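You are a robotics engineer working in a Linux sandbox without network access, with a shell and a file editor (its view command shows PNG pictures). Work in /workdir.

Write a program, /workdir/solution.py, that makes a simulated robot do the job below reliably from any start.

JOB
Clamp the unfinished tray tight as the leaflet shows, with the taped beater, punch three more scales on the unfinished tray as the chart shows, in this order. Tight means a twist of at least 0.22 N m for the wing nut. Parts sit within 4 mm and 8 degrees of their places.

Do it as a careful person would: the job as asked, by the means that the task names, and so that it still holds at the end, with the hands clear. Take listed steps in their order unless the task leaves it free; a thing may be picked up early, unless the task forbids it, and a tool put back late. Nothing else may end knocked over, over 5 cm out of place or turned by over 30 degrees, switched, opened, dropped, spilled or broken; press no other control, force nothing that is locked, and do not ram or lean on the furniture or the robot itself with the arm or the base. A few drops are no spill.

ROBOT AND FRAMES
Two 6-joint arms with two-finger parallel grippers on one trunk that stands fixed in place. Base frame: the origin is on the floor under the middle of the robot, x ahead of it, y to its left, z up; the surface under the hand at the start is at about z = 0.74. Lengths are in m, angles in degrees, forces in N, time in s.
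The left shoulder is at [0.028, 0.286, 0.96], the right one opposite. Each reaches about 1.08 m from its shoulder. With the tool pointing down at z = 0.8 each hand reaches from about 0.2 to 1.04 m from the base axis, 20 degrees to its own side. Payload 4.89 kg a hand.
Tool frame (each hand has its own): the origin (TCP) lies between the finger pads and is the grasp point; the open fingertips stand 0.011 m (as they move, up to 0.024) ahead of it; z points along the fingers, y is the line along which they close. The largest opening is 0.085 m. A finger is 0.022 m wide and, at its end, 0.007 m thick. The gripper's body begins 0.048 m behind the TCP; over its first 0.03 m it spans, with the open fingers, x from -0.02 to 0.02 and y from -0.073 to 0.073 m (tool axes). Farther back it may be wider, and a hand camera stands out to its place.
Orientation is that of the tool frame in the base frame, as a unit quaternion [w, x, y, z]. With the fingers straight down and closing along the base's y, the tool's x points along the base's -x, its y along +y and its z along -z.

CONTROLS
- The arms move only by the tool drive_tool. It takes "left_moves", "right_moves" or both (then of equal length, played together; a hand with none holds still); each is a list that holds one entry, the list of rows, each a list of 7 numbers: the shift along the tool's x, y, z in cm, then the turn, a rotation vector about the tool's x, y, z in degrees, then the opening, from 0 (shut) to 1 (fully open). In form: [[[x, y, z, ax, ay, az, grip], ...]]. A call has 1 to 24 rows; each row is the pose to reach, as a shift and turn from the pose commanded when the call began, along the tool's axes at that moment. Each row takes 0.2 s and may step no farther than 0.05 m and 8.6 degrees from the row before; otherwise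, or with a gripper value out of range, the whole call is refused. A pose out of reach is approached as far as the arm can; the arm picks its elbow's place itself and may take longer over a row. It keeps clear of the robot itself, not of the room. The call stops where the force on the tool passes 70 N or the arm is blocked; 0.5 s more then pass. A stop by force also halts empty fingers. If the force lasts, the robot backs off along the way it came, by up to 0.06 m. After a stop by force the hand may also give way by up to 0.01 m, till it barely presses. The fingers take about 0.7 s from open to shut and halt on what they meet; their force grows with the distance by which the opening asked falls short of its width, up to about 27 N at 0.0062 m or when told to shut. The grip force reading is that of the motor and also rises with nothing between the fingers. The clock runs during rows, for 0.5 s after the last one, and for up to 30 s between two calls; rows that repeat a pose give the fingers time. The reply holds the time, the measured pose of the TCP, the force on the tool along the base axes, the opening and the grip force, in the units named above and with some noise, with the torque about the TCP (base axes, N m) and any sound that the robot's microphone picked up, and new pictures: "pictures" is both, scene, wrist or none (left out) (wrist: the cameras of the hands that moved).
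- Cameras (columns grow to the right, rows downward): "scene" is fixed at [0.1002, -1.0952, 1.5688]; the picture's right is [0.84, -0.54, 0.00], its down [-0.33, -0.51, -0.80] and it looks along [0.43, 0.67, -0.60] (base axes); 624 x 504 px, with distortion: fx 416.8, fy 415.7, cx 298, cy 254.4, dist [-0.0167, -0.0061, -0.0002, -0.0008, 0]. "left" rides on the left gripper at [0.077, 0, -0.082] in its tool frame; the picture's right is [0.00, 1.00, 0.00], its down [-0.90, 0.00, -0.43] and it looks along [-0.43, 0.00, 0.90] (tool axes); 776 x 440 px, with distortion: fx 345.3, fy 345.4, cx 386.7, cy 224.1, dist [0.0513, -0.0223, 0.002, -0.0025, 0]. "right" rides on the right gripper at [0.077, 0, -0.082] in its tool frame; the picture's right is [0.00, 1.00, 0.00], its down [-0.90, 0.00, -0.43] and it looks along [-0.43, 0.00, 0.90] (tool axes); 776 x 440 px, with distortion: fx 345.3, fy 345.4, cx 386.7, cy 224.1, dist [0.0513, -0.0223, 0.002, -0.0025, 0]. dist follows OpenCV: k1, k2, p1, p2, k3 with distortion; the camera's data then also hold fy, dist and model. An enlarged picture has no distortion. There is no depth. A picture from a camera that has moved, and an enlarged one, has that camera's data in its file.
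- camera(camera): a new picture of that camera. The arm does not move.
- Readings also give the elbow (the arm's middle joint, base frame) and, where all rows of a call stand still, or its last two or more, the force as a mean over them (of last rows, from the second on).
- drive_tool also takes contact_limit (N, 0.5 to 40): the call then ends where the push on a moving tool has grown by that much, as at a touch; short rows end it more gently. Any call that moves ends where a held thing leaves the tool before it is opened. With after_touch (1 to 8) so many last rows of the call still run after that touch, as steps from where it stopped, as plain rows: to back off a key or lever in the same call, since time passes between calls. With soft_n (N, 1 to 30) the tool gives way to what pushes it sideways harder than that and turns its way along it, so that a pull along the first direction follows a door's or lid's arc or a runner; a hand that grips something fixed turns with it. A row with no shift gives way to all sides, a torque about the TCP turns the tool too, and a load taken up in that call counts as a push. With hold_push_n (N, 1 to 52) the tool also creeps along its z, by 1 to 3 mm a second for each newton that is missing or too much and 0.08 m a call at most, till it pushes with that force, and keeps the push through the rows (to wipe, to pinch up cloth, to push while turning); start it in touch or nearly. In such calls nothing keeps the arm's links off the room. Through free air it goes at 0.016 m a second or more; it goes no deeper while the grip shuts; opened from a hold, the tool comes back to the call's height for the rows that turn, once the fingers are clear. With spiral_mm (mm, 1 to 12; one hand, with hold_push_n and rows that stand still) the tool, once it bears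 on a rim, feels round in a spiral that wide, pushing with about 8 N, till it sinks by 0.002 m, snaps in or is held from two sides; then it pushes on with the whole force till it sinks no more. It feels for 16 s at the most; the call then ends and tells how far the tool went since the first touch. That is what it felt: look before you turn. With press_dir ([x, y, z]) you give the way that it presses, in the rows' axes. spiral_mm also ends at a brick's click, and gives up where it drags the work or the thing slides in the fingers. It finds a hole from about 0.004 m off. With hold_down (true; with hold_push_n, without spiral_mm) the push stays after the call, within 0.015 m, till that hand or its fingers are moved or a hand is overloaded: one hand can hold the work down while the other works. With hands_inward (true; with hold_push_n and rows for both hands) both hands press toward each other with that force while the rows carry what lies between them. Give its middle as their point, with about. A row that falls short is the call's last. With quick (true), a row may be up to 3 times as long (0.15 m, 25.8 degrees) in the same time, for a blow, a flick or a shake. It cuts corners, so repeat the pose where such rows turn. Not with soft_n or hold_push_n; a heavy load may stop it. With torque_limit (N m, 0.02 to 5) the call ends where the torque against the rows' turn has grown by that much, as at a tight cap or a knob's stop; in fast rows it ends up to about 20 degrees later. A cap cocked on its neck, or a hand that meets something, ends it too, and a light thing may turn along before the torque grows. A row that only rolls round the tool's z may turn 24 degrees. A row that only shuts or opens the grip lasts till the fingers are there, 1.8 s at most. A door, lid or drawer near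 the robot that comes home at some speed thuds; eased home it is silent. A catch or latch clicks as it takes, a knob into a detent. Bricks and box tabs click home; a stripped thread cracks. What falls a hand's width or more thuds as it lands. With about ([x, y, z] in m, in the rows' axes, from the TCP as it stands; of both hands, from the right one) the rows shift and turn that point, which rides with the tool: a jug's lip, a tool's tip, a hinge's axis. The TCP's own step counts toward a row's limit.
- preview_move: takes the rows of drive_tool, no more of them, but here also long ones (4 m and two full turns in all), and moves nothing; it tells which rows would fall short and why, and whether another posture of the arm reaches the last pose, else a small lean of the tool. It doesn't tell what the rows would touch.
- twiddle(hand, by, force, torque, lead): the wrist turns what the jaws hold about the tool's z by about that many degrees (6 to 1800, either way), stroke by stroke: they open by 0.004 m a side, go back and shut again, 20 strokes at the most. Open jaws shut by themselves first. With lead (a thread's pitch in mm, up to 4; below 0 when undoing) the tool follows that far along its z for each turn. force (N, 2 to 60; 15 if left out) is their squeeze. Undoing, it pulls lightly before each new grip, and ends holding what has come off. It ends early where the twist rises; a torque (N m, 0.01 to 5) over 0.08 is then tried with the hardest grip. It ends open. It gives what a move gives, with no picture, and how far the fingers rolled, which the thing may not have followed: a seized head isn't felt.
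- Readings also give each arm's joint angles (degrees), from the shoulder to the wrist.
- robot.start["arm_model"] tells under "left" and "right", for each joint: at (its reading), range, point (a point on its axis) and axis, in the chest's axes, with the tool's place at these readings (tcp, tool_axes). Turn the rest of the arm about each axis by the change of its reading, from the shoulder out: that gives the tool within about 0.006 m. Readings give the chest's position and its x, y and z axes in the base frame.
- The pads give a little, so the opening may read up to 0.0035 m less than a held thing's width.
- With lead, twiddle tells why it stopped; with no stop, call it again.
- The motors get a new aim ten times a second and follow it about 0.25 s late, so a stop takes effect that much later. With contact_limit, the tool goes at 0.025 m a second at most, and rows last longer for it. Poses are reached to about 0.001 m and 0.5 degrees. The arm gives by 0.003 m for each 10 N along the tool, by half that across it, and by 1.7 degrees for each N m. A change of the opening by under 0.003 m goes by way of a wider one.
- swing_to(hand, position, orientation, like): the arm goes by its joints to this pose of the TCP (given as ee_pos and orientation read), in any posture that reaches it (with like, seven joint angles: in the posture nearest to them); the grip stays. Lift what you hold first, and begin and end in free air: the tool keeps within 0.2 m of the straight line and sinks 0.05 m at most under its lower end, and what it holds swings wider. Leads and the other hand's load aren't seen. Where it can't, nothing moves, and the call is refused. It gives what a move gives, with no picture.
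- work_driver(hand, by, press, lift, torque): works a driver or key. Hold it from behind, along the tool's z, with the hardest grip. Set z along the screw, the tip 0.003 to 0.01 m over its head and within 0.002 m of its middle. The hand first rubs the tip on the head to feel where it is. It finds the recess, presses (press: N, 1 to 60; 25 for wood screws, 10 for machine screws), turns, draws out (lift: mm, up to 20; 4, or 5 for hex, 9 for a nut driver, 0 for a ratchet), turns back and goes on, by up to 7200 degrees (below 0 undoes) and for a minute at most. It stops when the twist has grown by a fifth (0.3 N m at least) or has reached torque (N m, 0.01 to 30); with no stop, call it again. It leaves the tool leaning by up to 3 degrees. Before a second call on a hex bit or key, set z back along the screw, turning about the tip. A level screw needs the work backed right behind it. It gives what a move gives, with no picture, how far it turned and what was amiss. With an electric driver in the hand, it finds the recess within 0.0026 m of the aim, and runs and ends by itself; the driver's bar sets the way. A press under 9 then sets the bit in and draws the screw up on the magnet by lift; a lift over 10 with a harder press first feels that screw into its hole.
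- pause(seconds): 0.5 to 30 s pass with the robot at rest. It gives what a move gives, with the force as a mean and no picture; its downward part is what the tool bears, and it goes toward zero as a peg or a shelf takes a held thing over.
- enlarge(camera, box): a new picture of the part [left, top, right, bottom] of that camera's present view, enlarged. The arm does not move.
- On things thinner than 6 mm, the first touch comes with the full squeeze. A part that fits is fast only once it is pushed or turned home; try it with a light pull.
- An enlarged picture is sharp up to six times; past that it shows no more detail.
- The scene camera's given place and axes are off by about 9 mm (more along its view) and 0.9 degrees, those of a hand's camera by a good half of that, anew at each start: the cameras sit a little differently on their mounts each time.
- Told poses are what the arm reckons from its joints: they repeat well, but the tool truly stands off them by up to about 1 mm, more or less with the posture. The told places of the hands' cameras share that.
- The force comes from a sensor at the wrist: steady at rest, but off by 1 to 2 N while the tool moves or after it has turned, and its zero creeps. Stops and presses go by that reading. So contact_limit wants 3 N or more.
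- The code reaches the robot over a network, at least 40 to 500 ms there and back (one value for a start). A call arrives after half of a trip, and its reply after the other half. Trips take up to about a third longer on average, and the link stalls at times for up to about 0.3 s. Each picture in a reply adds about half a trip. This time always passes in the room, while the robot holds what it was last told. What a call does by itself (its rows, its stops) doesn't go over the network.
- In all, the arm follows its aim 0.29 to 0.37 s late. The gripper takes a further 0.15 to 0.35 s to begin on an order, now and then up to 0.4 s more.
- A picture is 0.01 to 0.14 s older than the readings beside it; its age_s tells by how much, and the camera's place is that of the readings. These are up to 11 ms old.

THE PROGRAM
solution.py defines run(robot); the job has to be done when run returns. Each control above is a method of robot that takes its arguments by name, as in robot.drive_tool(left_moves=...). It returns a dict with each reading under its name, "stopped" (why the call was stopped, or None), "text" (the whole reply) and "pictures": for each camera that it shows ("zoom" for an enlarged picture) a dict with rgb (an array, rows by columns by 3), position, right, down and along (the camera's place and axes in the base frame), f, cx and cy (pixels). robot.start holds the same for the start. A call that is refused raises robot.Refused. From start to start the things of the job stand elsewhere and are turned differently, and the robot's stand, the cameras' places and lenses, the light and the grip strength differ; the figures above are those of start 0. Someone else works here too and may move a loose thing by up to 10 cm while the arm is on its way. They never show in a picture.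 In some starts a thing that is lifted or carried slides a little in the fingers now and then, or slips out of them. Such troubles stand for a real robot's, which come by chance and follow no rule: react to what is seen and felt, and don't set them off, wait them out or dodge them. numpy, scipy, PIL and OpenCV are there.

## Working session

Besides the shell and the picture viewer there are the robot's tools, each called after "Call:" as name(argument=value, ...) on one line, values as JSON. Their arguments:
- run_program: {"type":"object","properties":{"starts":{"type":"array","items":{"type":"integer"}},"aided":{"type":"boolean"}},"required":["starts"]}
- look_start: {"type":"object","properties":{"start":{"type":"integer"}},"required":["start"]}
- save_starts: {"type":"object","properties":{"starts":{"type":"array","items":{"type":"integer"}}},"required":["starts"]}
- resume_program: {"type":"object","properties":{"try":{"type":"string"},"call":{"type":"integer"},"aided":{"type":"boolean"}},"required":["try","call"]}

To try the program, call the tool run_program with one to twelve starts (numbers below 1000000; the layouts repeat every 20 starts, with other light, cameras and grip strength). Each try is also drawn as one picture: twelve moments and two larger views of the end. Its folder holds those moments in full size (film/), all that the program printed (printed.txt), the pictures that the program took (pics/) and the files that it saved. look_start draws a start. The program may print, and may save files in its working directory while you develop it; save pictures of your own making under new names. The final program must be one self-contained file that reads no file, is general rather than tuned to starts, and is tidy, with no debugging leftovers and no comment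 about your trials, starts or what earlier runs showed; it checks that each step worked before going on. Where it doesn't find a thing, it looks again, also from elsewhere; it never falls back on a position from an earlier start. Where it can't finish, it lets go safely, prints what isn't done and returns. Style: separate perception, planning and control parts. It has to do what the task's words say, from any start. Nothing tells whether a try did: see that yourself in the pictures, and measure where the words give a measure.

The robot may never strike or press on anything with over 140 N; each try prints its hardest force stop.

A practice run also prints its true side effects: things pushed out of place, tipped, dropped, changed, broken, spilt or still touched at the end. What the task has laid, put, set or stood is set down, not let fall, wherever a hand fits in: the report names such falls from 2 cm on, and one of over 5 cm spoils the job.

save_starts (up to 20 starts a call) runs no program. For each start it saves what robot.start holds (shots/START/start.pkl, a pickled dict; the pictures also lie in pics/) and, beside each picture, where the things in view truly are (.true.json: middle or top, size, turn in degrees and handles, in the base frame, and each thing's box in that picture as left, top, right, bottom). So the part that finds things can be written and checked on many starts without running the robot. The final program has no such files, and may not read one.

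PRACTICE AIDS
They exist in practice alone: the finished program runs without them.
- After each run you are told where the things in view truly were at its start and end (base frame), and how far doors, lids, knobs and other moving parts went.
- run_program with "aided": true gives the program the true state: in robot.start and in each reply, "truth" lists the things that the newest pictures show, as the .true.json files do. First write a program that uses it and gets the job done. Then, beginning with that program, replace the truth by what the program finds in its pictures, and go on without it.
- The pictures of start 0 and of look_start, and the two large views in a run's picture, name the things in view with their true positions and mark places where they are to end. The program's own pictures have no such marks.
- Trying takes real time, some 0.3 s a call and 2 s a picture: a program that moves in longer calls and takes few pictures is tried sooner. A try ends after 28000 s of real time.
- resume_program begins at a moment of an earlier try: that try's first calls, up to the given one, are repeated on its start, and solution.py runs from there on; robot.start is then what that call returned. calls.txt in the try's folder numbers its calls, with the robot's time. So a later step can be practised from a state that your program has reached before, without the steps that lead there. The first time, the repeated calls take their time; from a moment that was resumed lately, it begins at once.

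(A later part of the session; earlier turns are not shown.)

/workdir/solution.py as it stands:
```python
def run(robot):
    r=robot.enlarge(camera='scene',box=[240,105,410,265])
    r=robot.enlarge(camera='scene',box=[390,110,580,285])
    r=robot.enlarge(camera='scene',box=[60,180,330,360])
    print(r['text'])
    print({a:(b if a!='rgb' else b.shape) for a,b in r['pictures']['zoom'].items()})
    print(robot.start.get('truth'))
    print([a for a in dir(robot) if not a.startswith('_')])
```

View /workdir/runs/002_start4/pics/001_zoom.png

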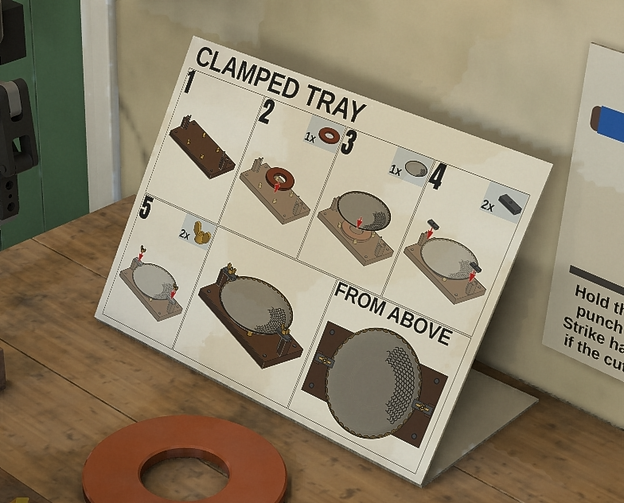

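View /workdir/runs/002_start4/pics/002_zoom.png

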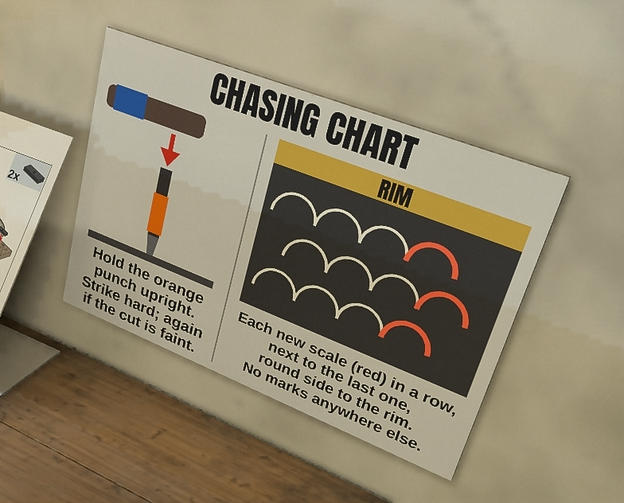

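View /workdir/runs/002_start4/pics/003_zoom.png

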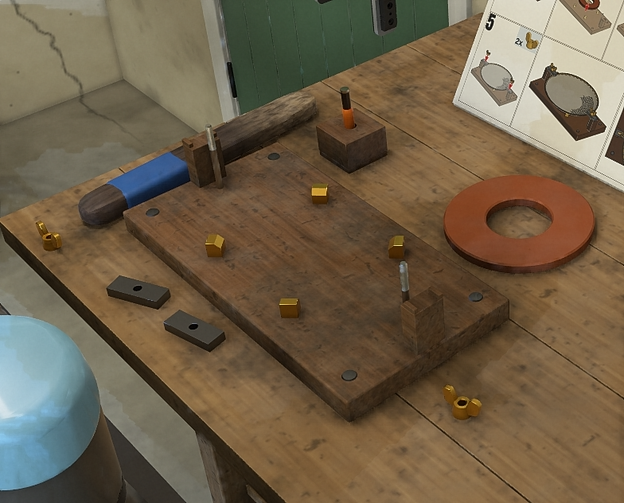

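```bash
cd /workdir; cat > dev/base0.py <<'E'
import numpy as np, cv2, pickle
from scipy.spatial.transform import Rotation as Rot
def Rz(a): return Rot.from_euler('z',a,degrees=True).as_matrix()
def Ry(a): return Rot.from_euler('y',a,degrees=True).as_matrix()
def Rx(a): return Rot.from_euler('x',a,degrees=True).as_matrix()
DOWN=np.diag([-1.,1,-1])
def q2R(q): return Rot.from_quat([q[1],q[2],q[3],q[0]]).as_matrix()
def R2q(R):
    q=Rot.from_matrix(R).as_quat(); return [float(q[3]),float(q[0]),float(q[1]),float(q[2])]
CAM=np.array([0.077,0,-0.082])
class B:
    def __init__(s,robot):
        s.r=robot; s.last=robot.start; s.grip={h:min(1,robot.start[h+'_width']/0.085) for h in('left','right')}
    def pose(s,h): return np.array(s.last[h+'_ee_pos']),q2R(s.last[h+'_orientation'])
    def move(s,h,p=None,R=None,grip=None,step=0.045,astep=8,hold=0,**kw):
        p0,R0=s.pose(h)
        p=p0 if p is None else np.array(p,float); R=R0 if R is None else R
        if grip is not None: s.grip[h]=grip
        while True:
            p0,R0=s.pose(h)
            d=R0.T@(p-p0); w=Rot.from_matrix(R0.T@R).as_rotvec(degrees=True)
            n=max(1,int(np.ceil(max(np.linalg.norm(d)/step,np.linalg.norm(w)/astep))))
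            m=min(n,24-hold)
            rows=[[*(d*100*(i+1)/n),*(w*(i+1)/n),s.grip[h]] for i in range(m)]
            rows+= [rows[-1]]*hold
            s.last=s.r.drive_tool(**{h+'_moves':[[[float(x) for x in r] for r in rows]]},**kw)
            if s.last['stopped']: print('STOP',s.last['stopped'])
            if m==n or s.last['stopped']: return s.last
    def look(s,h,target,dist,yaw=0,pitch=0):
        # pitch: camera axis angle from straight down toward +x (after yaw)
        R=Rz(yaw)@Ry(-(pitch-25.5))@DOWN
        along=R@np.array([-0.431,0,0.902])
        c=np.array(target)-along*dist
        return s.move(h,c-R@CAM,R)
    def zoom(s,h,cx,cy,k):
        w,hh=776/k/2,440/k/2
        cx=min(max(cx,w),776-w); cy=min(max(cy,hh),440-hh)
        return s.r.enlarge(camera=h,box=[int(cx-w),int(cy-hh),int(cx+w),int(cy+hh)])
def proj(pic,P):
    d=np.array(P)-pic['position']; z=d@pic['along']
    return pic['cx']+pic['f']*(d@pic['right'])/z, pic['cy']+pic['f']*(d@pic['down'])/z
E
cat dev/base0.py > solution.py; cat >> solution.py <<'E'
def run(robot):
    b=B(robot)
    r=b.look('right',[0.90,-0.184,0.92],0.36,0,55)
    print(r['text']); print(r.keys())
    r=robot.camera(camera='right'); print(r['text'],r['truth'])
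    for cx in (280,390,500):
        for cy in (110,180,250):
            b.zoom('right',cx,cy,4)
    b.look('right',[0.78,-0.612,0.74],0.42,0,0)
    r=robot.camera(camera='right'); print(r['truth'])
    b.zoom('right',388,180,1.5)
    b.look('right',[0.52,-0.17,0.74],0.42,0,0)
    r=robot.camera(camera='right'); print(r['truth'])
    b.zoom('right',388,180,1.8)
E
```

```text
(no output)
```

Call:
run_program(starts=[8], aided=true)

```text
start 8: the program ran to its end; ended at 12 s after 17 calls; force stops 0; side effects: none; picture: runs/003_start8/film.png
truly, at the start (base frame, m): ring pad middle [0.694, -0.155, 0.747], turned -172.0 degrees; unfinished tray middle [0.729, -0.612, 0.761], turned -92.0 degrees; clamp strap middle [0.304, -0.046, 0.746], turned -41.0 degrees; clamp strap middle [0.349, -0.402, 0.746], turned -36.0 degrees; wing nut middle [0.294, 0.052, 0.753], turned 45.0 degrees; wing nut middle [0.454, -0.404, 0.753], turned 147.0 degrees; taped beater middle [0.524, 0.15, 0.755], turned -8.0 degrees; orange punch middle [0.639, 0.03, 0.796], turned 0.0 degrees; clamping leaflet middle [0.914, -0.184, 0.873], turned -90.0 degrees
truly, at the end (base frame, m): ring pad middle [0.694, -0.155, 0.747], turned -172.0 degrees; unfinished tray middle [0.729, -0.612, 0.761], turned -92.0 degrees; clamp strap middle [0.304, -0.046, 0.746], turned -41.0 degrees; clamp strap middle [0.349, -0.402, 0.746], turned -36.0 degrees; wing nut middle [0.294, 0.052, 0.753], turned 45.0 degrees; wing nut middle [0.454, -0.404, 0.753], turned 147.0 degrees; taped beater middle [0.524, 0.15, 0.755], turned -8.0 degrees; orange punch middle [0.639, 0.03, 0.796], turned 0.0 degrees; clamping leaflet middle [0.914, -0.184, 0.873], turned -90.0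 degrees
truly, parts that move: light switch rocker turns from -7 (shut) to 7 (open) degrees: 7 at the start, 7 to 7 on the way, 7 at the end
 0.013, 0.096], 'yaw': 0.0, 'tilt': 2, 'foot_top_z': [0.748, 0.844]}]
[{'name': 'ring pad', 'centre': [0.694, -0.155, 0.747], 'size': [0.183, 0.183, 0.014], 'yaw': -172.0, 'tilt': 0, 'foot_top_z': [0.74, 0.754]}, {'name': 'unfinished tray', 'centre': [0.729, -0.612, 0.761], 'size': [0.322, 0.322, 0.042], 'yaw': -92.0, 'tilt': 0, 'foot_top_z': [0.74, 0.782]}, {'name': 'clamp strap', 'centre': [0.304, -0.046, 0.746], 'size': [0.066, 0.024, 0.012], 'yaw': -41.0, 'tilt': 0, 'foot_top_z': [0.74, 0.752]}, {'name': 'clamp strap', 'centre': [0.349, -0.402, 0.746], 'size': [0.066, 0.024, 0.012], 'yaw': -36.0, 'tilt': 0, 'foot_top_z': [0.74, 0.752]}, {'name': 'wing nut', 'centre': [0.294, 0.052, 0.753], 'size': [0.046, 0.021, 0.026], 'yaw': 45.0, 'tilt': 0, 'foot_top_z': [0.74, 0.766]}, {'name': 'wing nut', 'centre': [0.454, -0.404, 0.753], 'size': [0.046, 0.021, 0.026], 'yaw': 147.0, 'tilt': 0, 'foot_top_z': [0.74, 0.766]}, {'name': 'taped beater', 'centre': [0.524, 0.15, 0.755], 'size': [0.358, 0.047, 0.03], 'yaw': -8.0, 'tilt': 0, 'foot_top_z': [0.74, 0.77]}, {'name': 'orange punch', 'centre': [0.639, 0.03, 0.796], 'size': [0.013, 0.013, 0.096], 'yaw': 0.0, 'tilt': 2, 'foot_top_z': [0.748, 0.844]}]
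[{'name': 'ring pad', 'centre': [0.694, -0.155, 0.747], 'size': [0.183, 0.183, 0.014], 'yaw': -172.0, 'tilt': 0, 'foot_top_z': [0.74, 0.754]}, {'name': 'unfinished tray', 'centre': [0.729, -0.612, 0.761], 'size': [0.322, 0.322, 0.042], 'yaw': -92.0, 'tilt': 0, 'foot_top_z': [0.74, 0.782]}, {'name': 'clamp strap', 'centre': [0.304, -0.046, 0.746], 'size': [0.066, 0.024, 0.012], 'yaw': -41.0, 'tilt': 0, 'foot_top_z': [0.74, 0.752]}, {'name': 'clamp strap', 'centre': [0.349, -0.402, 0.746], 'size': [0.066, 0.024, 0.012], 'yaw': -36.0, 'tilt': 0, 'foot_top_z': [0.74, 0.752]}, {'name': 'wing nut', 'centre': [0.294, 0.052, 0.753], 'size': [0.046, 0.021, 0.026], 'yaw': 45.0, 'tilt': 0, 'foot_top_z': [0.74, 0.766]}, {'name': 'wing nut', 'centre': [0.454, -0.404, 0.753], 'size': [0.046, 0.021, 0.026], 'yaw': 147.0, 'tilt': 0, 'foot_top_z': [0.74, 0.766]}, {'name': 'taped beater', 'centre': [0.524, 0.15, 0.755], 'size': [0.358, 0.047, 0.03], 'yaw': -8.0, 'tilt': 0, 'foot_top_z': [0.74, 0.77]}, {'name': 'orange punch', 'centre': [0.639, 0.03, 0.796], 'size': [0.013, 0.013, 0.096], 'yaw': 0.0, 'tilt': 2, 'foot_top_z': [0.748, 0.844]}, {'name': 'clamping leaflet', 'centre': [0.914, -0.184, 0.873], 'size': [0.42, 0.193, 0.265], 'yaw': -90.0, 'tilt': 0, 'foot_top_z': [0.74, 1.005]}]
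```

```bash
cd /workdir; head -c 2200 runs/003_start8/printed.txt; echo; ls runs/003_start8/pics | grep png | tr '\n' ' '; cat > dev/m.py <<'E'
# montage: m.py out cols rot files...
import sys,cv2,numpy as np
out,cols,rot=sys.argv[1],int(sys.argv[2]),sys.argv[3]
ims=[cv2.imread(f) for f in sys.argv[4:]]
if rot=='r': ims=[i[::-1,::-1] for i in ims]
H=max(i.shape[0] for i in ims);W=max(i.shape[1] for i in ims)
ims=[cv2.copyMakeBorder(np.ascontiguousarray(i),0,H-i.shape[0],0,W-i.shape[1],0) for i in ims]
while len(ims)%cols: ims.append(ims[0]*0)
m=np.vstack([np.hstack(ims[i:i+cols]) for i in range(0,len(ims),cols)])
if m.shape[1]>1600: m=cv2.resize(m,None,fx=1600/m.shape[1],fy=1600/m.shape[1],interpolation=cv2.INTER_AREA)
cv2.imwrite('view/'+out+'.png',m)
E
P=runs/003_start8/pics; python3 dev/m.py a 3 r $P/010_zoom.png $P/007_zoom.png $P/004_zoom.png $P/009_zoom.png $P/006_zoom.png $P/003_zoom.png $P/008_zoom.png $P/005_zoom.png $P/002_zoom.png;  python3 dev/m.py b 2 r $P/001_right.png $P/011_right.png $P/012_zoom.png $P/013_right.png $P/014_zoom.png
```

```text
time_s: 1.6
left_ee_pos: [0.5225, 0.2022, 1.1131]
left_orientation: [0.0, 0.0, 1.0, 0.0]
left_ft_force: [-0.3, -0.1, 0.2]
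left_ft_torque: [0.01, -0.05, -0.01]
left_width: 0.0853
left_grip_force: 0.1
left_joint angles: [10.0, 0.4, 0.0, 94.0, 94.4, 90.0, 10.0]
left_elbow: [0.0609, 0.4131, 1.3849]
right_ee_pos: [0.712, -0.1838, 1.0927]
right_orientation: [0.252, 0.003, 0.968, -0.001]
right_ft_force: [1.0, -0.7, 0.3]
right_ft_torque: [0.02, 0.07, 0.12]
right_width: 0.0853
right_grip_force: 0.0
right_joint angles: [10.7, 14.5, 0.0, 92.7, 136.0, 95.4, 9.6]
right_elbow: [0.1631, -0.3931, 1.3709]
right joints allow a turn about the tool's z of: [160.0, -180.0]
chest position: [-0.0002, 0.0001, 0.9599]
chest axes: [[1.0, 0.0001, 0.0], [-0.0001, 1.0, -0.0001], [0.0, 0.0001, 1.0]]
dict_keys(['stopped', 'text', 'time_s', 'left_ee_pos', 'left_orientation', 'left_ft_force', 'left_ft_torque', 'left_width', 'left_grip_force', 'left_joint angles', 'left_elbow', 'right_ee_pos', 'right_orientation', 'right_ft_force', 'right_ft_torque', 'right_width', 'right_grip_force', 'right_joint angles', 'right_elbow', "right joints allow a turn about the tool's z of", 'chest position', 'chest axes', 'truth', 'pictures'])
taken [{'name': 'ring pad', 'centre': [0.694, -0.155, 0.747], 'size': [0.183, 0.183, 0.014], 'yaw': -172.0, 'tilt': 0, 'foot_top_z': [0.74, 0.754]}, {'name': 'unfinished tray', 'centre': [0.729, -0.612, 0.761], 'size': [0.322, 0.322, 0.042], 'yaw': -92.0, 'tilt': 0, 'foot_top_z': [0.74, 0.782]}, {'name': 'clamp strap', 'centre': [0.304, -0.046, 0.746], 'size': [0.066, 0.024, 0.012], 'yaw': -41.0, 'tilt': 0, 'foot_top_z': [0.74, 0.752]}, {'name': 'clamp strap', 'centre': [0.349, -0.402, 0.746], 'size': [0.066, 0.024, 0.012], 'yaw': -36.0, 'tilt': 0, 'foot_top_z': [0.74, 0.752]}, {'name': 'wing nut', 'centre': [0.294, 0.052, 0.753], 'size': [0.046, 0.021, 0.026], 'yaw': 45.0, 'tilt': 0, 'foot_top_z': [0.74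, 0.766]}, {'name': 'wing nut', 'centre': [0.454, -0.404, 0.753], 'size': [0.046, 0.021, 0.026], 'yaw': 147.0, 'tilt': 0, 'foot_top_z': [0.74, 0.766]}, {'name': 'taped beater', 'centre': [0.524, 0.15, 0.755], 'size': [0.358, 0.047, 0.03], 'yaw': -8.0, 'tilt': 0, 'foot_top_z': 
000_left.png 000_right.png 000_scene.png 002_right.png 003_zoom.png 004_zoom.png 005_zoom.png 006_zoom.png 007_zoom.png 008_zoom.png 009_zoom.png 010_zoom.png 011_zoom.png 014_right.png 015_zoom.png 017_right.png 018_zoom.png [ WARN:0@0.119] global loadsave.cpp:275 findDecoder imread_('runs/003_start8/pics/002_zoom.png'): can't open/read file: check file path/integrity
Traceback (most recent call last):
  File "/workdir/dev/m.py", line 5, in <module>
    if rot=='r': ims=[i[::-1,::-1] for i in ims]
                      ~^^^^^^^^^^^
TypeError: 'NoneType' object is not subscriptable
[ WARN:0@0.009] global loadsave.cpp:275 findDecoder imread_('runs/003_start8/pics/001_right.png'): can't open/read file: check file path/integrity
[ WARN:0@0.009] global loadsave.cpp:275 findDecoder imread_('runs/003_start8/pics/011_right.png'): can't open/read file: check file path/integrity
[ WARN:0@0.009] global loadsave.cpp:275 findDecoder imread_('runs/003_start8/pics/012_zoom.png'): can't open/read file: check file path/integrity
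[ WARN:0@0.009] global loadsave.cpp:275 findDecoder imread_('runs/003_start8/pics/013_right.png'): can't open/read file: check file path/integrity
[ WARN:0@0.009] global loadsave.cpp:275 findDecoder imread_('runs/003_start8/pics/014_zoom.png'): can't open/read file: check file path/integrity
Traceback (most recent call last):
  File "/workdir/dev/m.py", line 5, in <module>
    if rot=='r': ims=[i[::-1,::-1] for i in ims]
                      ~^^^^^^^^^^^
TypeError: 'NoneType' object is not subscriptable
```

View /workdir/view/a.png

```text
The path /workdir/view/a.png does not exist. Please provide a valid path.
```

View /workdir/view/b.png

```text
The path /workdir/view/b.png does not exist. Please provide a valid path.
```

```bash
cd /workdir; P=runs/003_start8/pics; python3 dev/m.py a 3 r $P/011_zoom.png $P/008_zoom.png $P/005_zoom.png $P/010_zoom.png $P/007_zoom.png $P/004_zoom.png $P/009_zoom.png $P/006_zoom.png $P/003_zoom.png;  python3 dev/m.py b 2 r $P/002_right.png $P/014_right.png $P/015_zoom.png $P/018_zoom.png
```

```text
(no output)
```

View /workdir/view/a.png

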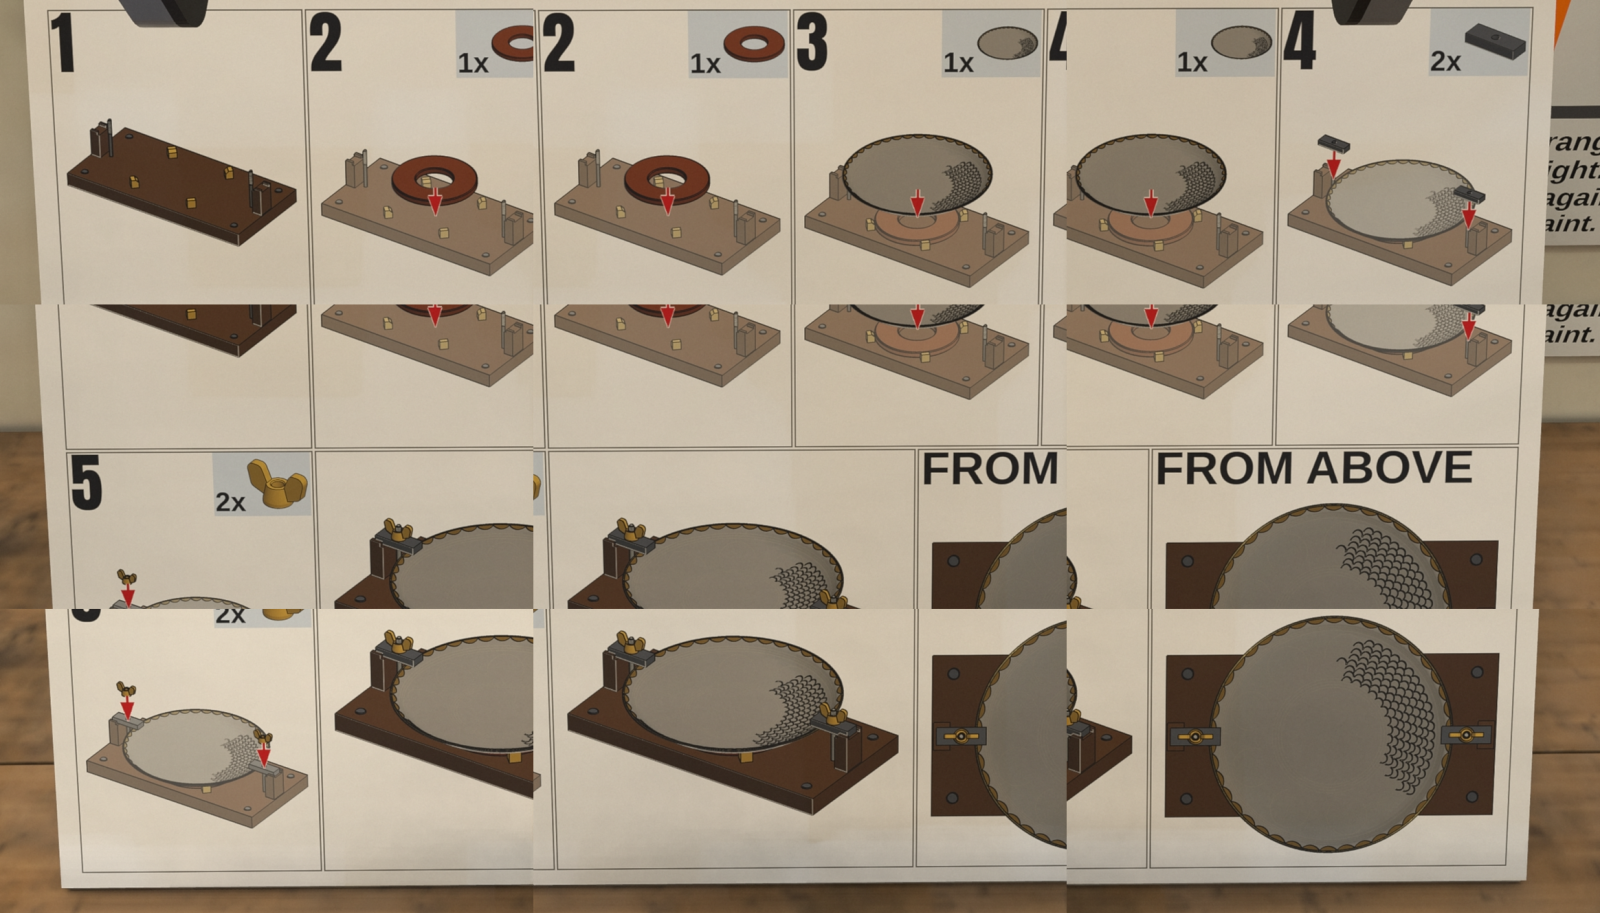

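View /workdir/view/b.png

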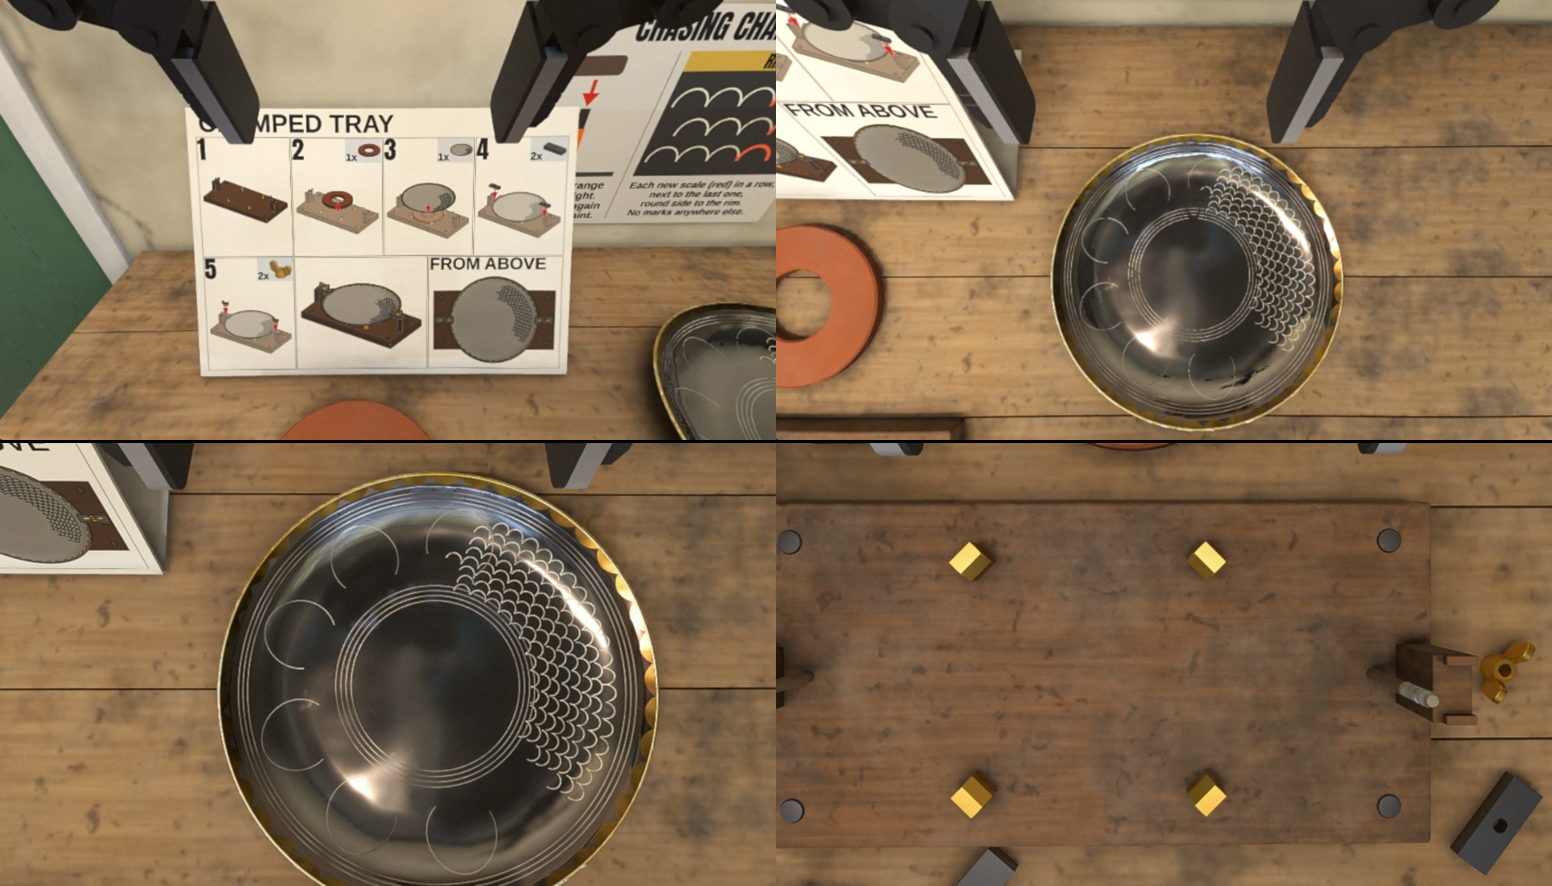

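```bash
cd /workdir; cat dev/base0.py > solution.py; cat >> solution.py <<'E'
def run(robot):
    b=B(robot)
    T={t['name']:t for t in robot.start['truth']}
    tr=np.array(T['unfinished tray']['centre'])
    b.look('right',[tr[0]+0.02,tr[1],0.74],0.36,0,0)
    r=robot.camera(camera='right')
    b.zoom('right',388,205,1.4)
    r=b.look('right',[0.90,-0.3,0.90],0.42,0,55)
    r=robot.camera(camera='right')
    b.zoom('right',388,170,1.6)
E
```

```text
(no output)
```

Call:
run_program(starts=[0,1,2,3,5,8], aided=true)

```text
start 0: the program ran to its end; ended at 5 s after 6 calls; force stops 0; side effects: none; picture: runs/004_start0/film.png
truly, at the start (base frame, m): ring pad middle [0.689, -0.206, 0.747], turned -168.0 degrees; unfinished tray middle [0.705, -0.603, 0.761], turned 170.0 degrees; clamp strap middle [0.312, -0.109, 0.746], turned 55.0 degrees; clamp strap middle [0.43, -0.456, 0.746], turned -36.0 degrees; wing nut middle [0.288, -0.004, 0.753], turned -156.0 degrees; wing nut middle [0.29, -0.404, 0.753], turned -140.0 degrees; taped beater middle [0.53, 0.134, 0.755], turned -3.0 degrees; orange punch middle [0.639, 0.03, 0.796], turned 0.0 degrees
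truly, at the end (base frame, m): ring pad middle [0.689, -0.206, 0.747], turned -168.0 degrees; unfinished tray middle [0.705, -0.603, 0.761], turned 170.0 degrees; clamp strap middle [0.312, -0.109, 0.746], turned 55.0 degrees; clamp strap middle [0.43, -0.456, 0.746], turned -36.0 degrees; wing nut middle [0.288, -0.004, 0.753], turned -156.0 degrees; wing nut middle [0.29, -0.404, 0.753], turned -140.0 degrees; taped beater middle [0.53, 0.134, 0.755], turned -3.0 degrees; orange punch middle [0.639, 0.03, 0.796], turned 0.0 degrees; clamping leaflet middle [0.916, -0.117, 0.873], turned -90.0 degrees

start 1: the program ran to its end; ended at 8 s after 6 calls; force stops 0; side effects: none; picture: runs/004_start1/film.png
truly, at the start (base frame, m): ring pad middle [0.687, -0.352, 0.747], turned 176.0 degrees; unfinished tray middle [0.623, -0.68, 0.761], turned -95.0 degrees; clamp strap middle [0.303, -0.113, 0.746], turned -155.0 degrees; clamp strap middle [0.292, -0.262, 0.746], turned -82.0 degrees; wing nut middle [0.34, 0.051, 0.753], turned 64.0 degrees; wing nut middle [0.279, -0.402, 0.753], turned -172.0 degrees; taped beater middle [0.594, 0.044, 0.755], turned -16.0 degrees; orange punch middle [0.639, -0.07, 0.796], turned 0.0 degrees
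truly, at the end (base frame, m): ring pad middle [0.687, -0.352, 0.747], turned 176.0 degrees; unfinished tray middle [0.623, -0.68, 0.761], turned -95.0 degrees; clamp strap middle [0.303, -0.113, 0.746], turned -155.0 degrees; clamp strap middle [0.292, -0.262, 0.746], turned -82.0 degrees; wing nut middle [0.34, 0.051, 0.753], turned 64.0 degrees; wing nut middle [0.279, -0.402, 0.753], turned -172.0 degrees; taped beater middle [0.594, 0.044, 0.755], turned -16.0 degrees; clamping leaflet middle [0.909, -0.251, 0.873], turned -90.0 degrees; orange punch middle [0.639, -0.07, 0.796], turned 0.0 degrees; light switch rocker middle [1.034, -0.15, 1.193], turned to 7.0 degrees (shut -7.0, open 7.0)
truly, parts that move: light switch rocker turns from -7 (shut) to 7 (open) degrees: 7 at the start, 7 to 7 on the way, 7 at the end

start 2: the program ran to its end; ended at 8 s after 6 calls; force stops 0; side effects: none; picture: runs/004_start2/film.png
truly, at the start (base frame, m): ring pad middle [0.737, -0.149, 0.747], turned -91.0 degrees; unfinished tray middle [0.557, -0.542, 0.761], turned 91.0 degrees; clamp strap middle [0.375, -0.044, 0.746], turned -86.0 degrees; clamp strap middle [0.332, -0.238, 0.746], turned 92.0 degrees; wing nut middle [0.321, 0.199, 0.753], turned -148.0 degrees; wing nut middle [0.505, -0.337, 0.753], turned -8.0 degrees; taped beater middle [0.54, 0.183, 0.755], turned 167.0 degrees; orange punch middle [0.689, 0.08, 0.796], turned 0.0 degrees
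truly, at the end (base frame, m): ring pad middle [0.737, -0.149, 0.747], turned -91.0 degrees; unfinished tray middle [0.557, -0.542, 0.761], turned 91.0 degrees; clamp strap middle [0.375, -0.044, 0.746], turned -86.0 degrees; clamp strap middle [0.332, -0.238, 0.746], turned 92.0 degrees; wing nut middle [0.321, 0.199, 0.753], turned -148.0 degrees; wing nut middle [0.505, -0.337, 0.753], turned -8.0 degrees; taped beater middle [0.54, 0.183, 0.755], turned 167.0 degrees; orange punch middle [0.689, 0.08, 0.796], turned 0.0 degrees

start 3: the program ran to its end; ended at 7 s after 6 calls; force stops 0; side effects: none; picture: runs/004_start3/film.png
truly, at the start (base frame, m): ring pad middle [0.781, -0.31, 0.747], turned 35.0 degrees; unfinished tray middle [0.745, -0.667, 0.761], turned 164.0 degrees; clamp strap middle [0.495, -0.48, 0.746], turned 20.0 degrees; clamp strap middle [0.399, -0.279, 0.746], turned 11.0 degrees; wing nut middle [0.397, -0.091, 0.753], turned 86.0 degrees; wing nut middle [0.411, -0.418, 0.753], turned 104.0 degrees; taped beater middle [0.663, 0.093, 0.755], turned -4.0 degrees; orange punch middle [0.739, -0.02, 0.796], turned 0.0 degrees
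truly, at the end (base frame, m): ring pad middle [0.781, -0.31, 0.747], turned 35.0 degrees; unfinished tray middle [0.745, -0.667, 0.761], turned 164.0 degrees; clamp strap middle [0.495, -0.48, 0.746], turned 20.0 degrees; clamp strap middle [0.399, -0.279, 0.746], turned 11.0 degrees; wing nut middle [0.397, -0.091, 0.753], turned 86.0 degrees; wing nut middle [0.411, -0.418, 0.753], turned 104.0 degrees; taped beater middle [0.663, 0.093, 0.755], turned -4.0 degrees; orange punch middle [0.739, -0.02, 0.796], turned 0.0 degrees

start 5: the program ran to its end; ended at 6 s after 6 calls; force stops 0; side effects: none; picture: runs/004_start5/film.png
truly, at the start (base frame, m): ring pad middle [0.72, -0.182, 0.747], turned 137.0 degrees; unfinished tray middle [0.747, -0.68, 0.761], turned -122.0 degrees; clamp strap middle [0.351, -0.114, 0.746], turned 168.0 degrees; clamp strap middle [0.349, -0.346, 0.746], turned -88.0 degrees; wing nut middle [0.339, 0.009, 0.753], turned 149.0 degrees; wing nut middle [0.393, -0.466, 0.753], turned -131.0 degrees; taped beater middle [0.577, 0.122, 0.755], turned 2.0 degrees; orange punch middle [0.689, -0.02, 0.796], turned 0.0 degrees
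truly, at the end (base frame, m): ring pad middle [0.72, -0.182, 0.747], turned 137.0 degrees; unfinished tray middle [0.747, -0.68, 0.761], turned -122.0 degrees; clamp strap middle [0.351, -0.114, 0.746], turned 168.0 degrees; clamp strap middle [0.349, -0.346, 0.746], turned -88.0 degrees; wing nut middle [0.339, 0.009, 0.753], turned 149.0 degrees; wing nut middle [0.393, -0.466, 0.753], turned -131.0 degrees; taped beater middle [0.577, 0.122, 0.755], turned 2.0 degrees; orange punch middle [0.689, -0.02, 0.796], turned 0.0 degrees; clamping leaflet middle [0.976, -0.142, 0.873], turned -88.0 degrees

start 8: the program ran to its end; ended at 6 s after 6 calls; force stops 0; side effects: none; picture: runs/004_start8/film.png
truly, at the start (base frame, m): ring pad middle [0.694, -0.155, 0.747], turned -172.0 degrees; unfinished tray middle [0.729, -0.612, 0.761], turned -92.0 degrees; clamp strap middle [0.304, -0.046, 0.746], turned -41.0 degrees; clamp strap middle [0.349, -0.402, 0.746], turned -36.0 degrees; wing nut middle [0.294, 0.052, 0.753], turned 45.0 degrees; wing nut middle [0.454, -0.404, 0.753], turned 147.0 degrees; taped beater middle [0.524, 0.15, 0.755], turned -8.0 degrees; orange punch middle [0.639, 0.03, 0.796], turned 0.0 degrees; clamping leaflet middle [0.914, -0.184, 0.873], turned -90.0 degrees
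truly, at the end (base frame, m): ring pad middle [0.694, -0.155, 0.747], turned -172.0 degrees; unfinished tray middle [0.729, -0.612, 0.761], turned -92.0 degrees; clamp strap middle [0.304, -0.046, 0.746], turned -41.0 degrees; clamp strap middle [0.349, -0.402, 0.746], turned -36.0 degrees; wing nut middle [0.294, 0.052, 0.753], turned 45.0 degrees; wing nut middle [0.454, -0.404, 0.753], turned 147.0 degrees; taped beater middle [0.524, 0.15, 0.755], turned -8.0 degrees; orange punch middle [0.639, 0.03, 0.796], turned 0.0 degrees; clamping leaflet middle [0.914, -0.184, 0.873], turned -90.0 degrees
```

```bash
cd /workdir; python3 dev/m.py a 2 r runs/004_start{0,1,2,3,5,8}/pics/003_zoom.png; python3 dev/m.py b 2 r runs/004_start{0,1,2,3}/pics/006_zoom.png
```

```text
[ WARN:0@0.023] global loadsave.cpp:275 findDecoder imread_('runs/004_start1/pics/006_zoom.png'): can't open/read file: check file path/integrity
[ WARN:0@0.023] global loadsave.cpp:275 findDecoder imread_('runs/004_start2/pics/006_zoom.png'): can't open/read file: check file path/integrity
[ WARN:0@0.023] global loadsave.cpp:275 findDecoder imread_('runs/004_start3/pics/006_zoom.png'): can't open/read file: check file path/integrity
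Traceback (most recent call last):
  File "/workdir/dev/m.py", line 5, in <module>
    if rot=='r': ims=[i[::-1,::-1] for i in ims]
                      ~^^^^^^^^^^^
TypeError: 'NoneType' object is not subscriptable
```

View /workdir/view/a.png

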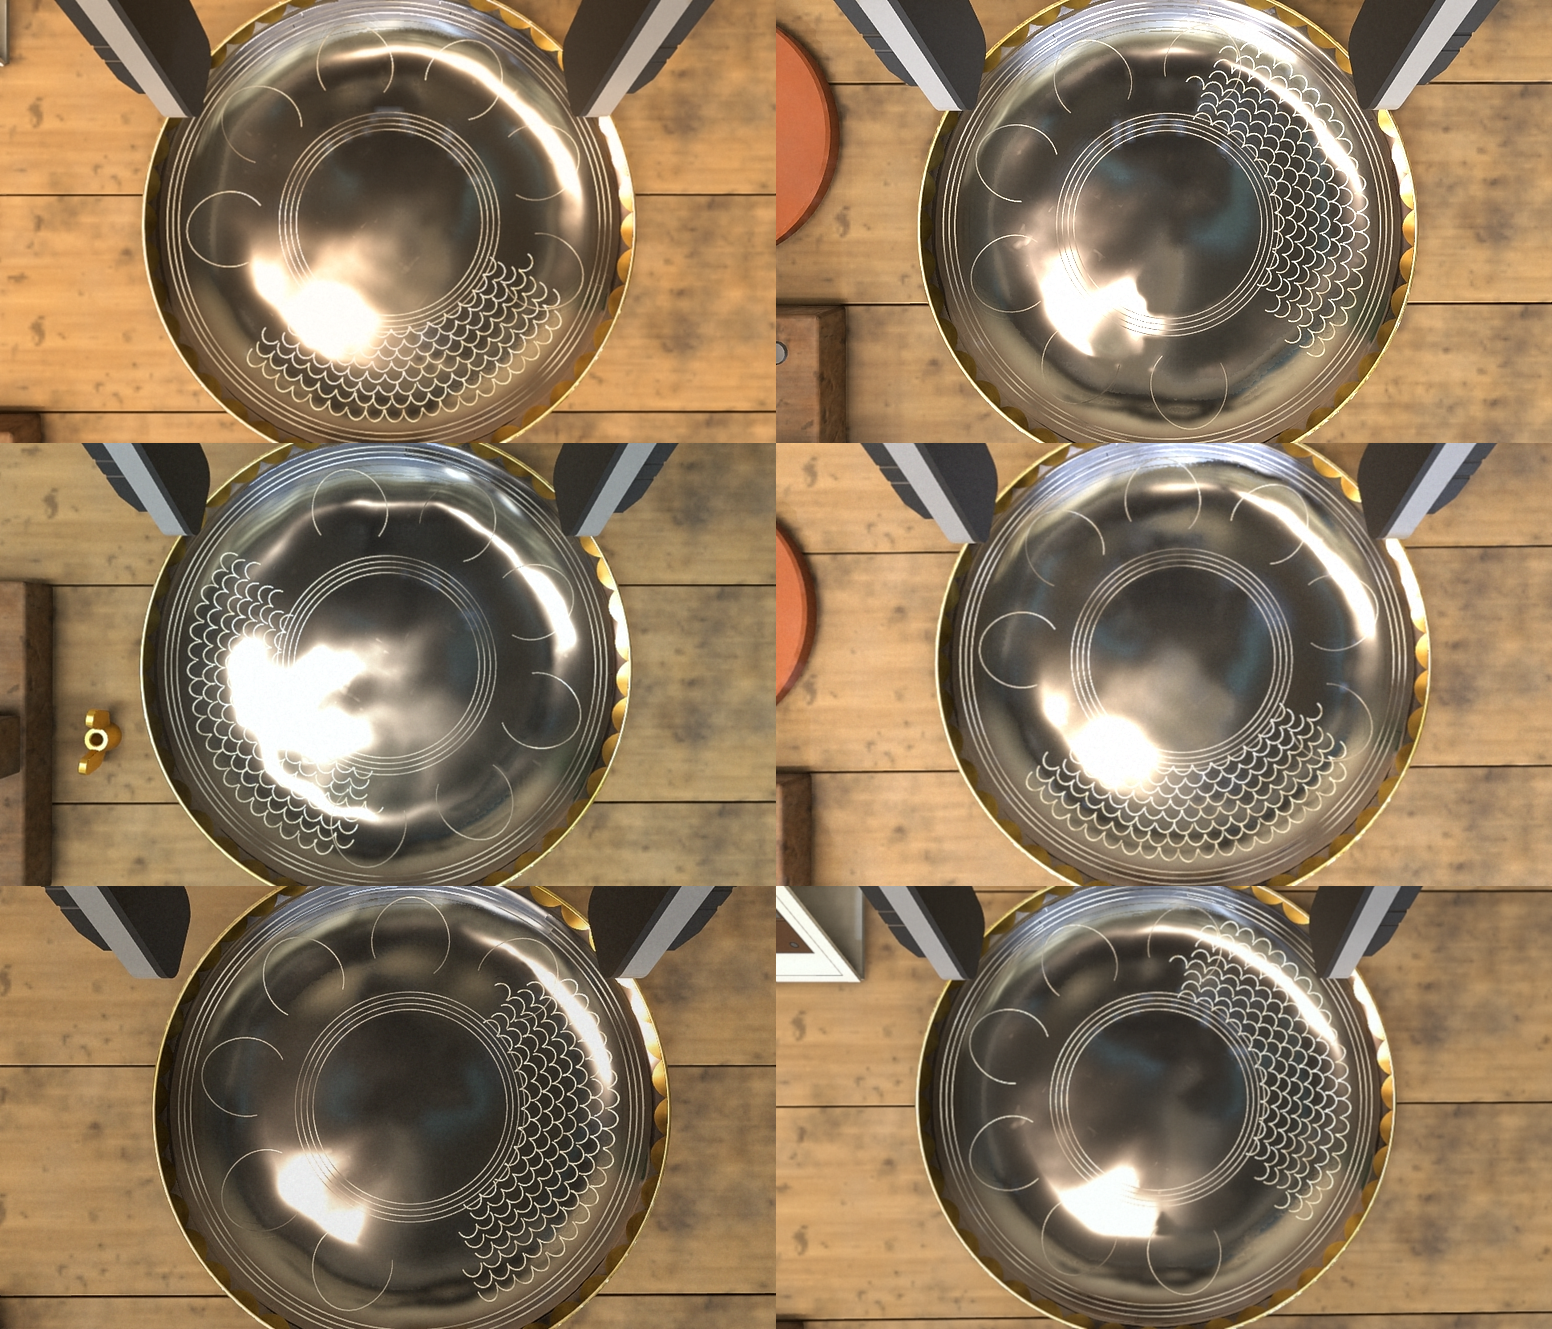

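View /workdir/view/b.png

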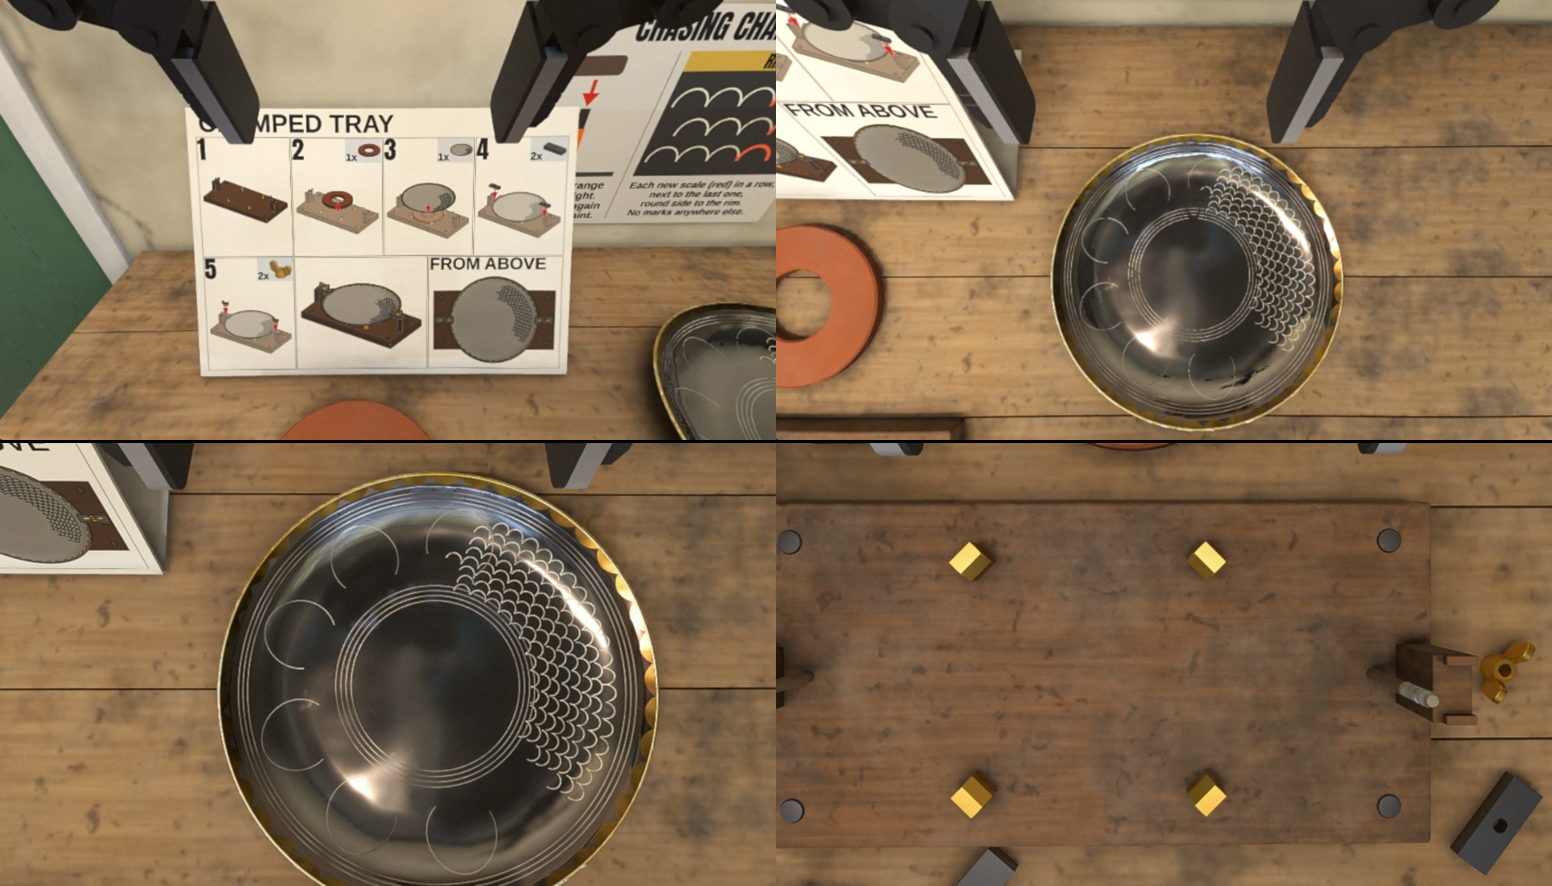

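```bash
cd /workdir; ls runs/004_start1/pics runs/004_start0/pics | tr '\n' ' '; cat dev/base0.py > solution.py; cat >> solution.py <<'E'
def run(robot):
    b=B(robot)
    out={}
    def shot(name,h,P,k):
        pic=b.last
        p,R=b.pose(h)
        c=p+R@CAM
        pc=dict(position=c,right=R@[0,1,0],down=R@[-.902,0,-.431],along=R@[-.431,0,.902],f=345.3,cx=386.7,cy=224.1)
        u,v=proj(pc,P)
        r=b.zoom(h,u,v,k); out[name]=r['pictures']['zoom']
    tr=np.array([0.729,-0.612,0.745])
    b.look('right',tr+[0.03,0,0],0.42,0,0); shot('tray_top','right',tr,1.5)
    for i,(dx,dy) in enumerate([(-0.05,-0.075),(0.02,-0.09),(0.08,-0.04)]):
        b.look('right',tr+[dx,dy,0],0.25,0,0); shot(f'pat{i}','right',tr+[dx,dy,0],3)
    b.look('right',tr,0.42,0,45); shot('tray_45','right',tr,1.7)
    b.look('right',tr+[-0.16,0,0.03],0.22,0,72); shot('tray_side','right',tr+[-0.16,0,0.02],1.8);shot('tray_side2','right',tr+[-0.06,-0.14,0.02],6)
    shot('tray_side3','right',tr+[-0.16,0,0.02],6)
    b.move('right',[0.5,-0.5,1.0],DOWN)
    st=np.array([0.48,-0.36,0.79])
    b.look('right',st,0.25,0,0); shot('stud_top','right',st,3.5)
    b.look('right',st,0.25,0,65); shot('stud_side','right',st,4)
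    b.look('right',st,0.25,-80,55); shot('stud_front','right',st,4)
    n=np.array([0.454,-0.404,0.753])
    b.look('right',n,0.25,0,0); shot('nut_top','right',n,6)
    b.look('right',n,0.25,57,60); shot('nut_side','right',n,6)
    b.look('right',[0.52,-0.17,0.76],0.42,0,0); shot('board0','right',[0.48,-0.17,0.76],1.6)
    b.look('right',[0.50,-0.17,0.76],0.42,0,35); shot('board1','right',[0.48,-0.17,0.76],1.5)
    b.move('right',[0.5,-0.5,1.1],DOWN)
    pu=np.array([0.639,0.03,0.80])
    b.look('left',pu,0.24,0,0); shot('punch_top','left',pu,6)
    b.look('left',pu,0.24,0,60); shot('punch_side','left',pu,3)
    be=np.array([0.524,0.15,0.755])
    b.look('left',be,0.4,-90,0); shot('beater_top','left',be,2)
    b.look('left',be,0.3,-98,65); shot('beater_side','left',be,1.6);shot('punch_side2','left',pu,5)
    pickle.dump(out,open('geo.pkl','wb'))
E
```

```text
runs/004_start0/pics: 000_left.json 000_left.png 000_right.json 000_right.png 000_scene.json 000_scene.png 002_right.json 002_right.png 003_zoom.json 003_zoom.png 005_right.json 005_right.png 006_zoom.json 006_zoom.png  runs/004_start1/pics: 000_left.json 000_left.png 000_right.json 000_right.png 000_scene.json 000_scene.png 002_right.json 002_right.png 003_zoom.json 003_zoom.png 006_right.json 006_right.png 007_zoom.json 007_zoom.png 
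```

Call:
run_program(starts=[8])

```text
start 8: the program ran to its end; ended at 53 s after 39 calls; force stops 0; side effects: none; picture: runs/005_start8/film.png
truly, at the start (base frame, m): ring pad middle [0.694, -0.155, 0.747], turned -172.0 degrees; unfinished tray middle [0.729, -0.612, 0.761], turned -92.0 degrees; clamp strap middle [0.304, -0.046, 0.746], turned -41.0 degrees; clamp strap middle [0.349, -0.402, 0.746], turned -36.0 degrees; wing nut middle [0.294, 0.052, 0.753], turned 45.0 degrees; wing nut middle [0.454, -0.404, 0.753], turned 147.0 degrees; taped beater middle [0.524, 0.15, 0.755], turned -8.0 degrees; orange punch middle [0.639, 0.03, 0.796], turned 0.0 degrees; clamping leaflet middle [0.914, -0.184, 0.873], turned -90.0 degrees
truly, at the end (base frame, m): ring pad middle [0.694, -0.155, 0.747], turned -172.0 degrees; unfinished tray middle [0.729, -0.612, 0.761], turned -92.0 degrees; clamp strap middle [0.304, -0.046, 0.746], turned -41.0 degrees; clamp strap middle [0.349, -0.402, 0.746], turned -36.0 degrees; wing nut middle [0.294, 0.052, 0.753], turned 45.0 degrees; wing nut middle [0.454, -0.404, 0.753], turned 147.0 degrees; taped beater middle [0.524, 0.15, 0.755], turned -8.0 degrees; orange punch middle [0.639, 0.03, 0.796], turned 0.0 degrees
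```

```bash
cd /workdir; cat runs/005_start8/printed.txt; cat > dev/pk.py <<'E'
# pk.py pkl out cols names...
import sys,cv2,numpy as np,pickle
d=pickle.load(open(sys.argv[1],'rb'));out,cols=sys.argv[2],int(sys.argv[3])
names=sys.argv[4:] or list(d)
ims=[]
for n in names:
    i=np.ascontiguousarray(d[n]['rgb'][::-1,::-1,::-1]) if d[n]['rgb'].shape[0]<480 else np.ascontiguousarray(d[n]['rgb'][...,::-1])
    cv2.putText(i,n,(5,20),0,0.6,(0,255,0),2); ims.append(i)
H=max(i.shape[0] for i in ims);W=max(i.shape[1] for i in ims)
ims=[cv2.copyMakeBorder(i,0,H-i.shape[0],0,W-i.shape[1],0) for i in ims]
while len(ims)%cols: ims.append(ims[0]*0)
m=np.vstack([np.hstack(ims[i:i+cols]) for i in range(0,len(ims),cols)])
if m.shape[1]>1600: m=cv2.resize(m,None,fx=1600/m.shape[1],fy=1600/m.shape[1],interpolation=cv2.INTER_AREA)
cv2.imwrite('view/'+out+'.png',m)
E
G=runs/005_start8/geo.pkl; python3 dev/pk.py $G a 2 pat0 pat2 tray_45 tray_side tray_side2 tray_side3;  python3 dev/pk.py $G b 2 stud_top stud_side stud_front nut_top nut_side punch_top; python3 dev/pk.py $G c 2 punch_side punch_side2 beater_top beater_side
```

```text
(no output)
```

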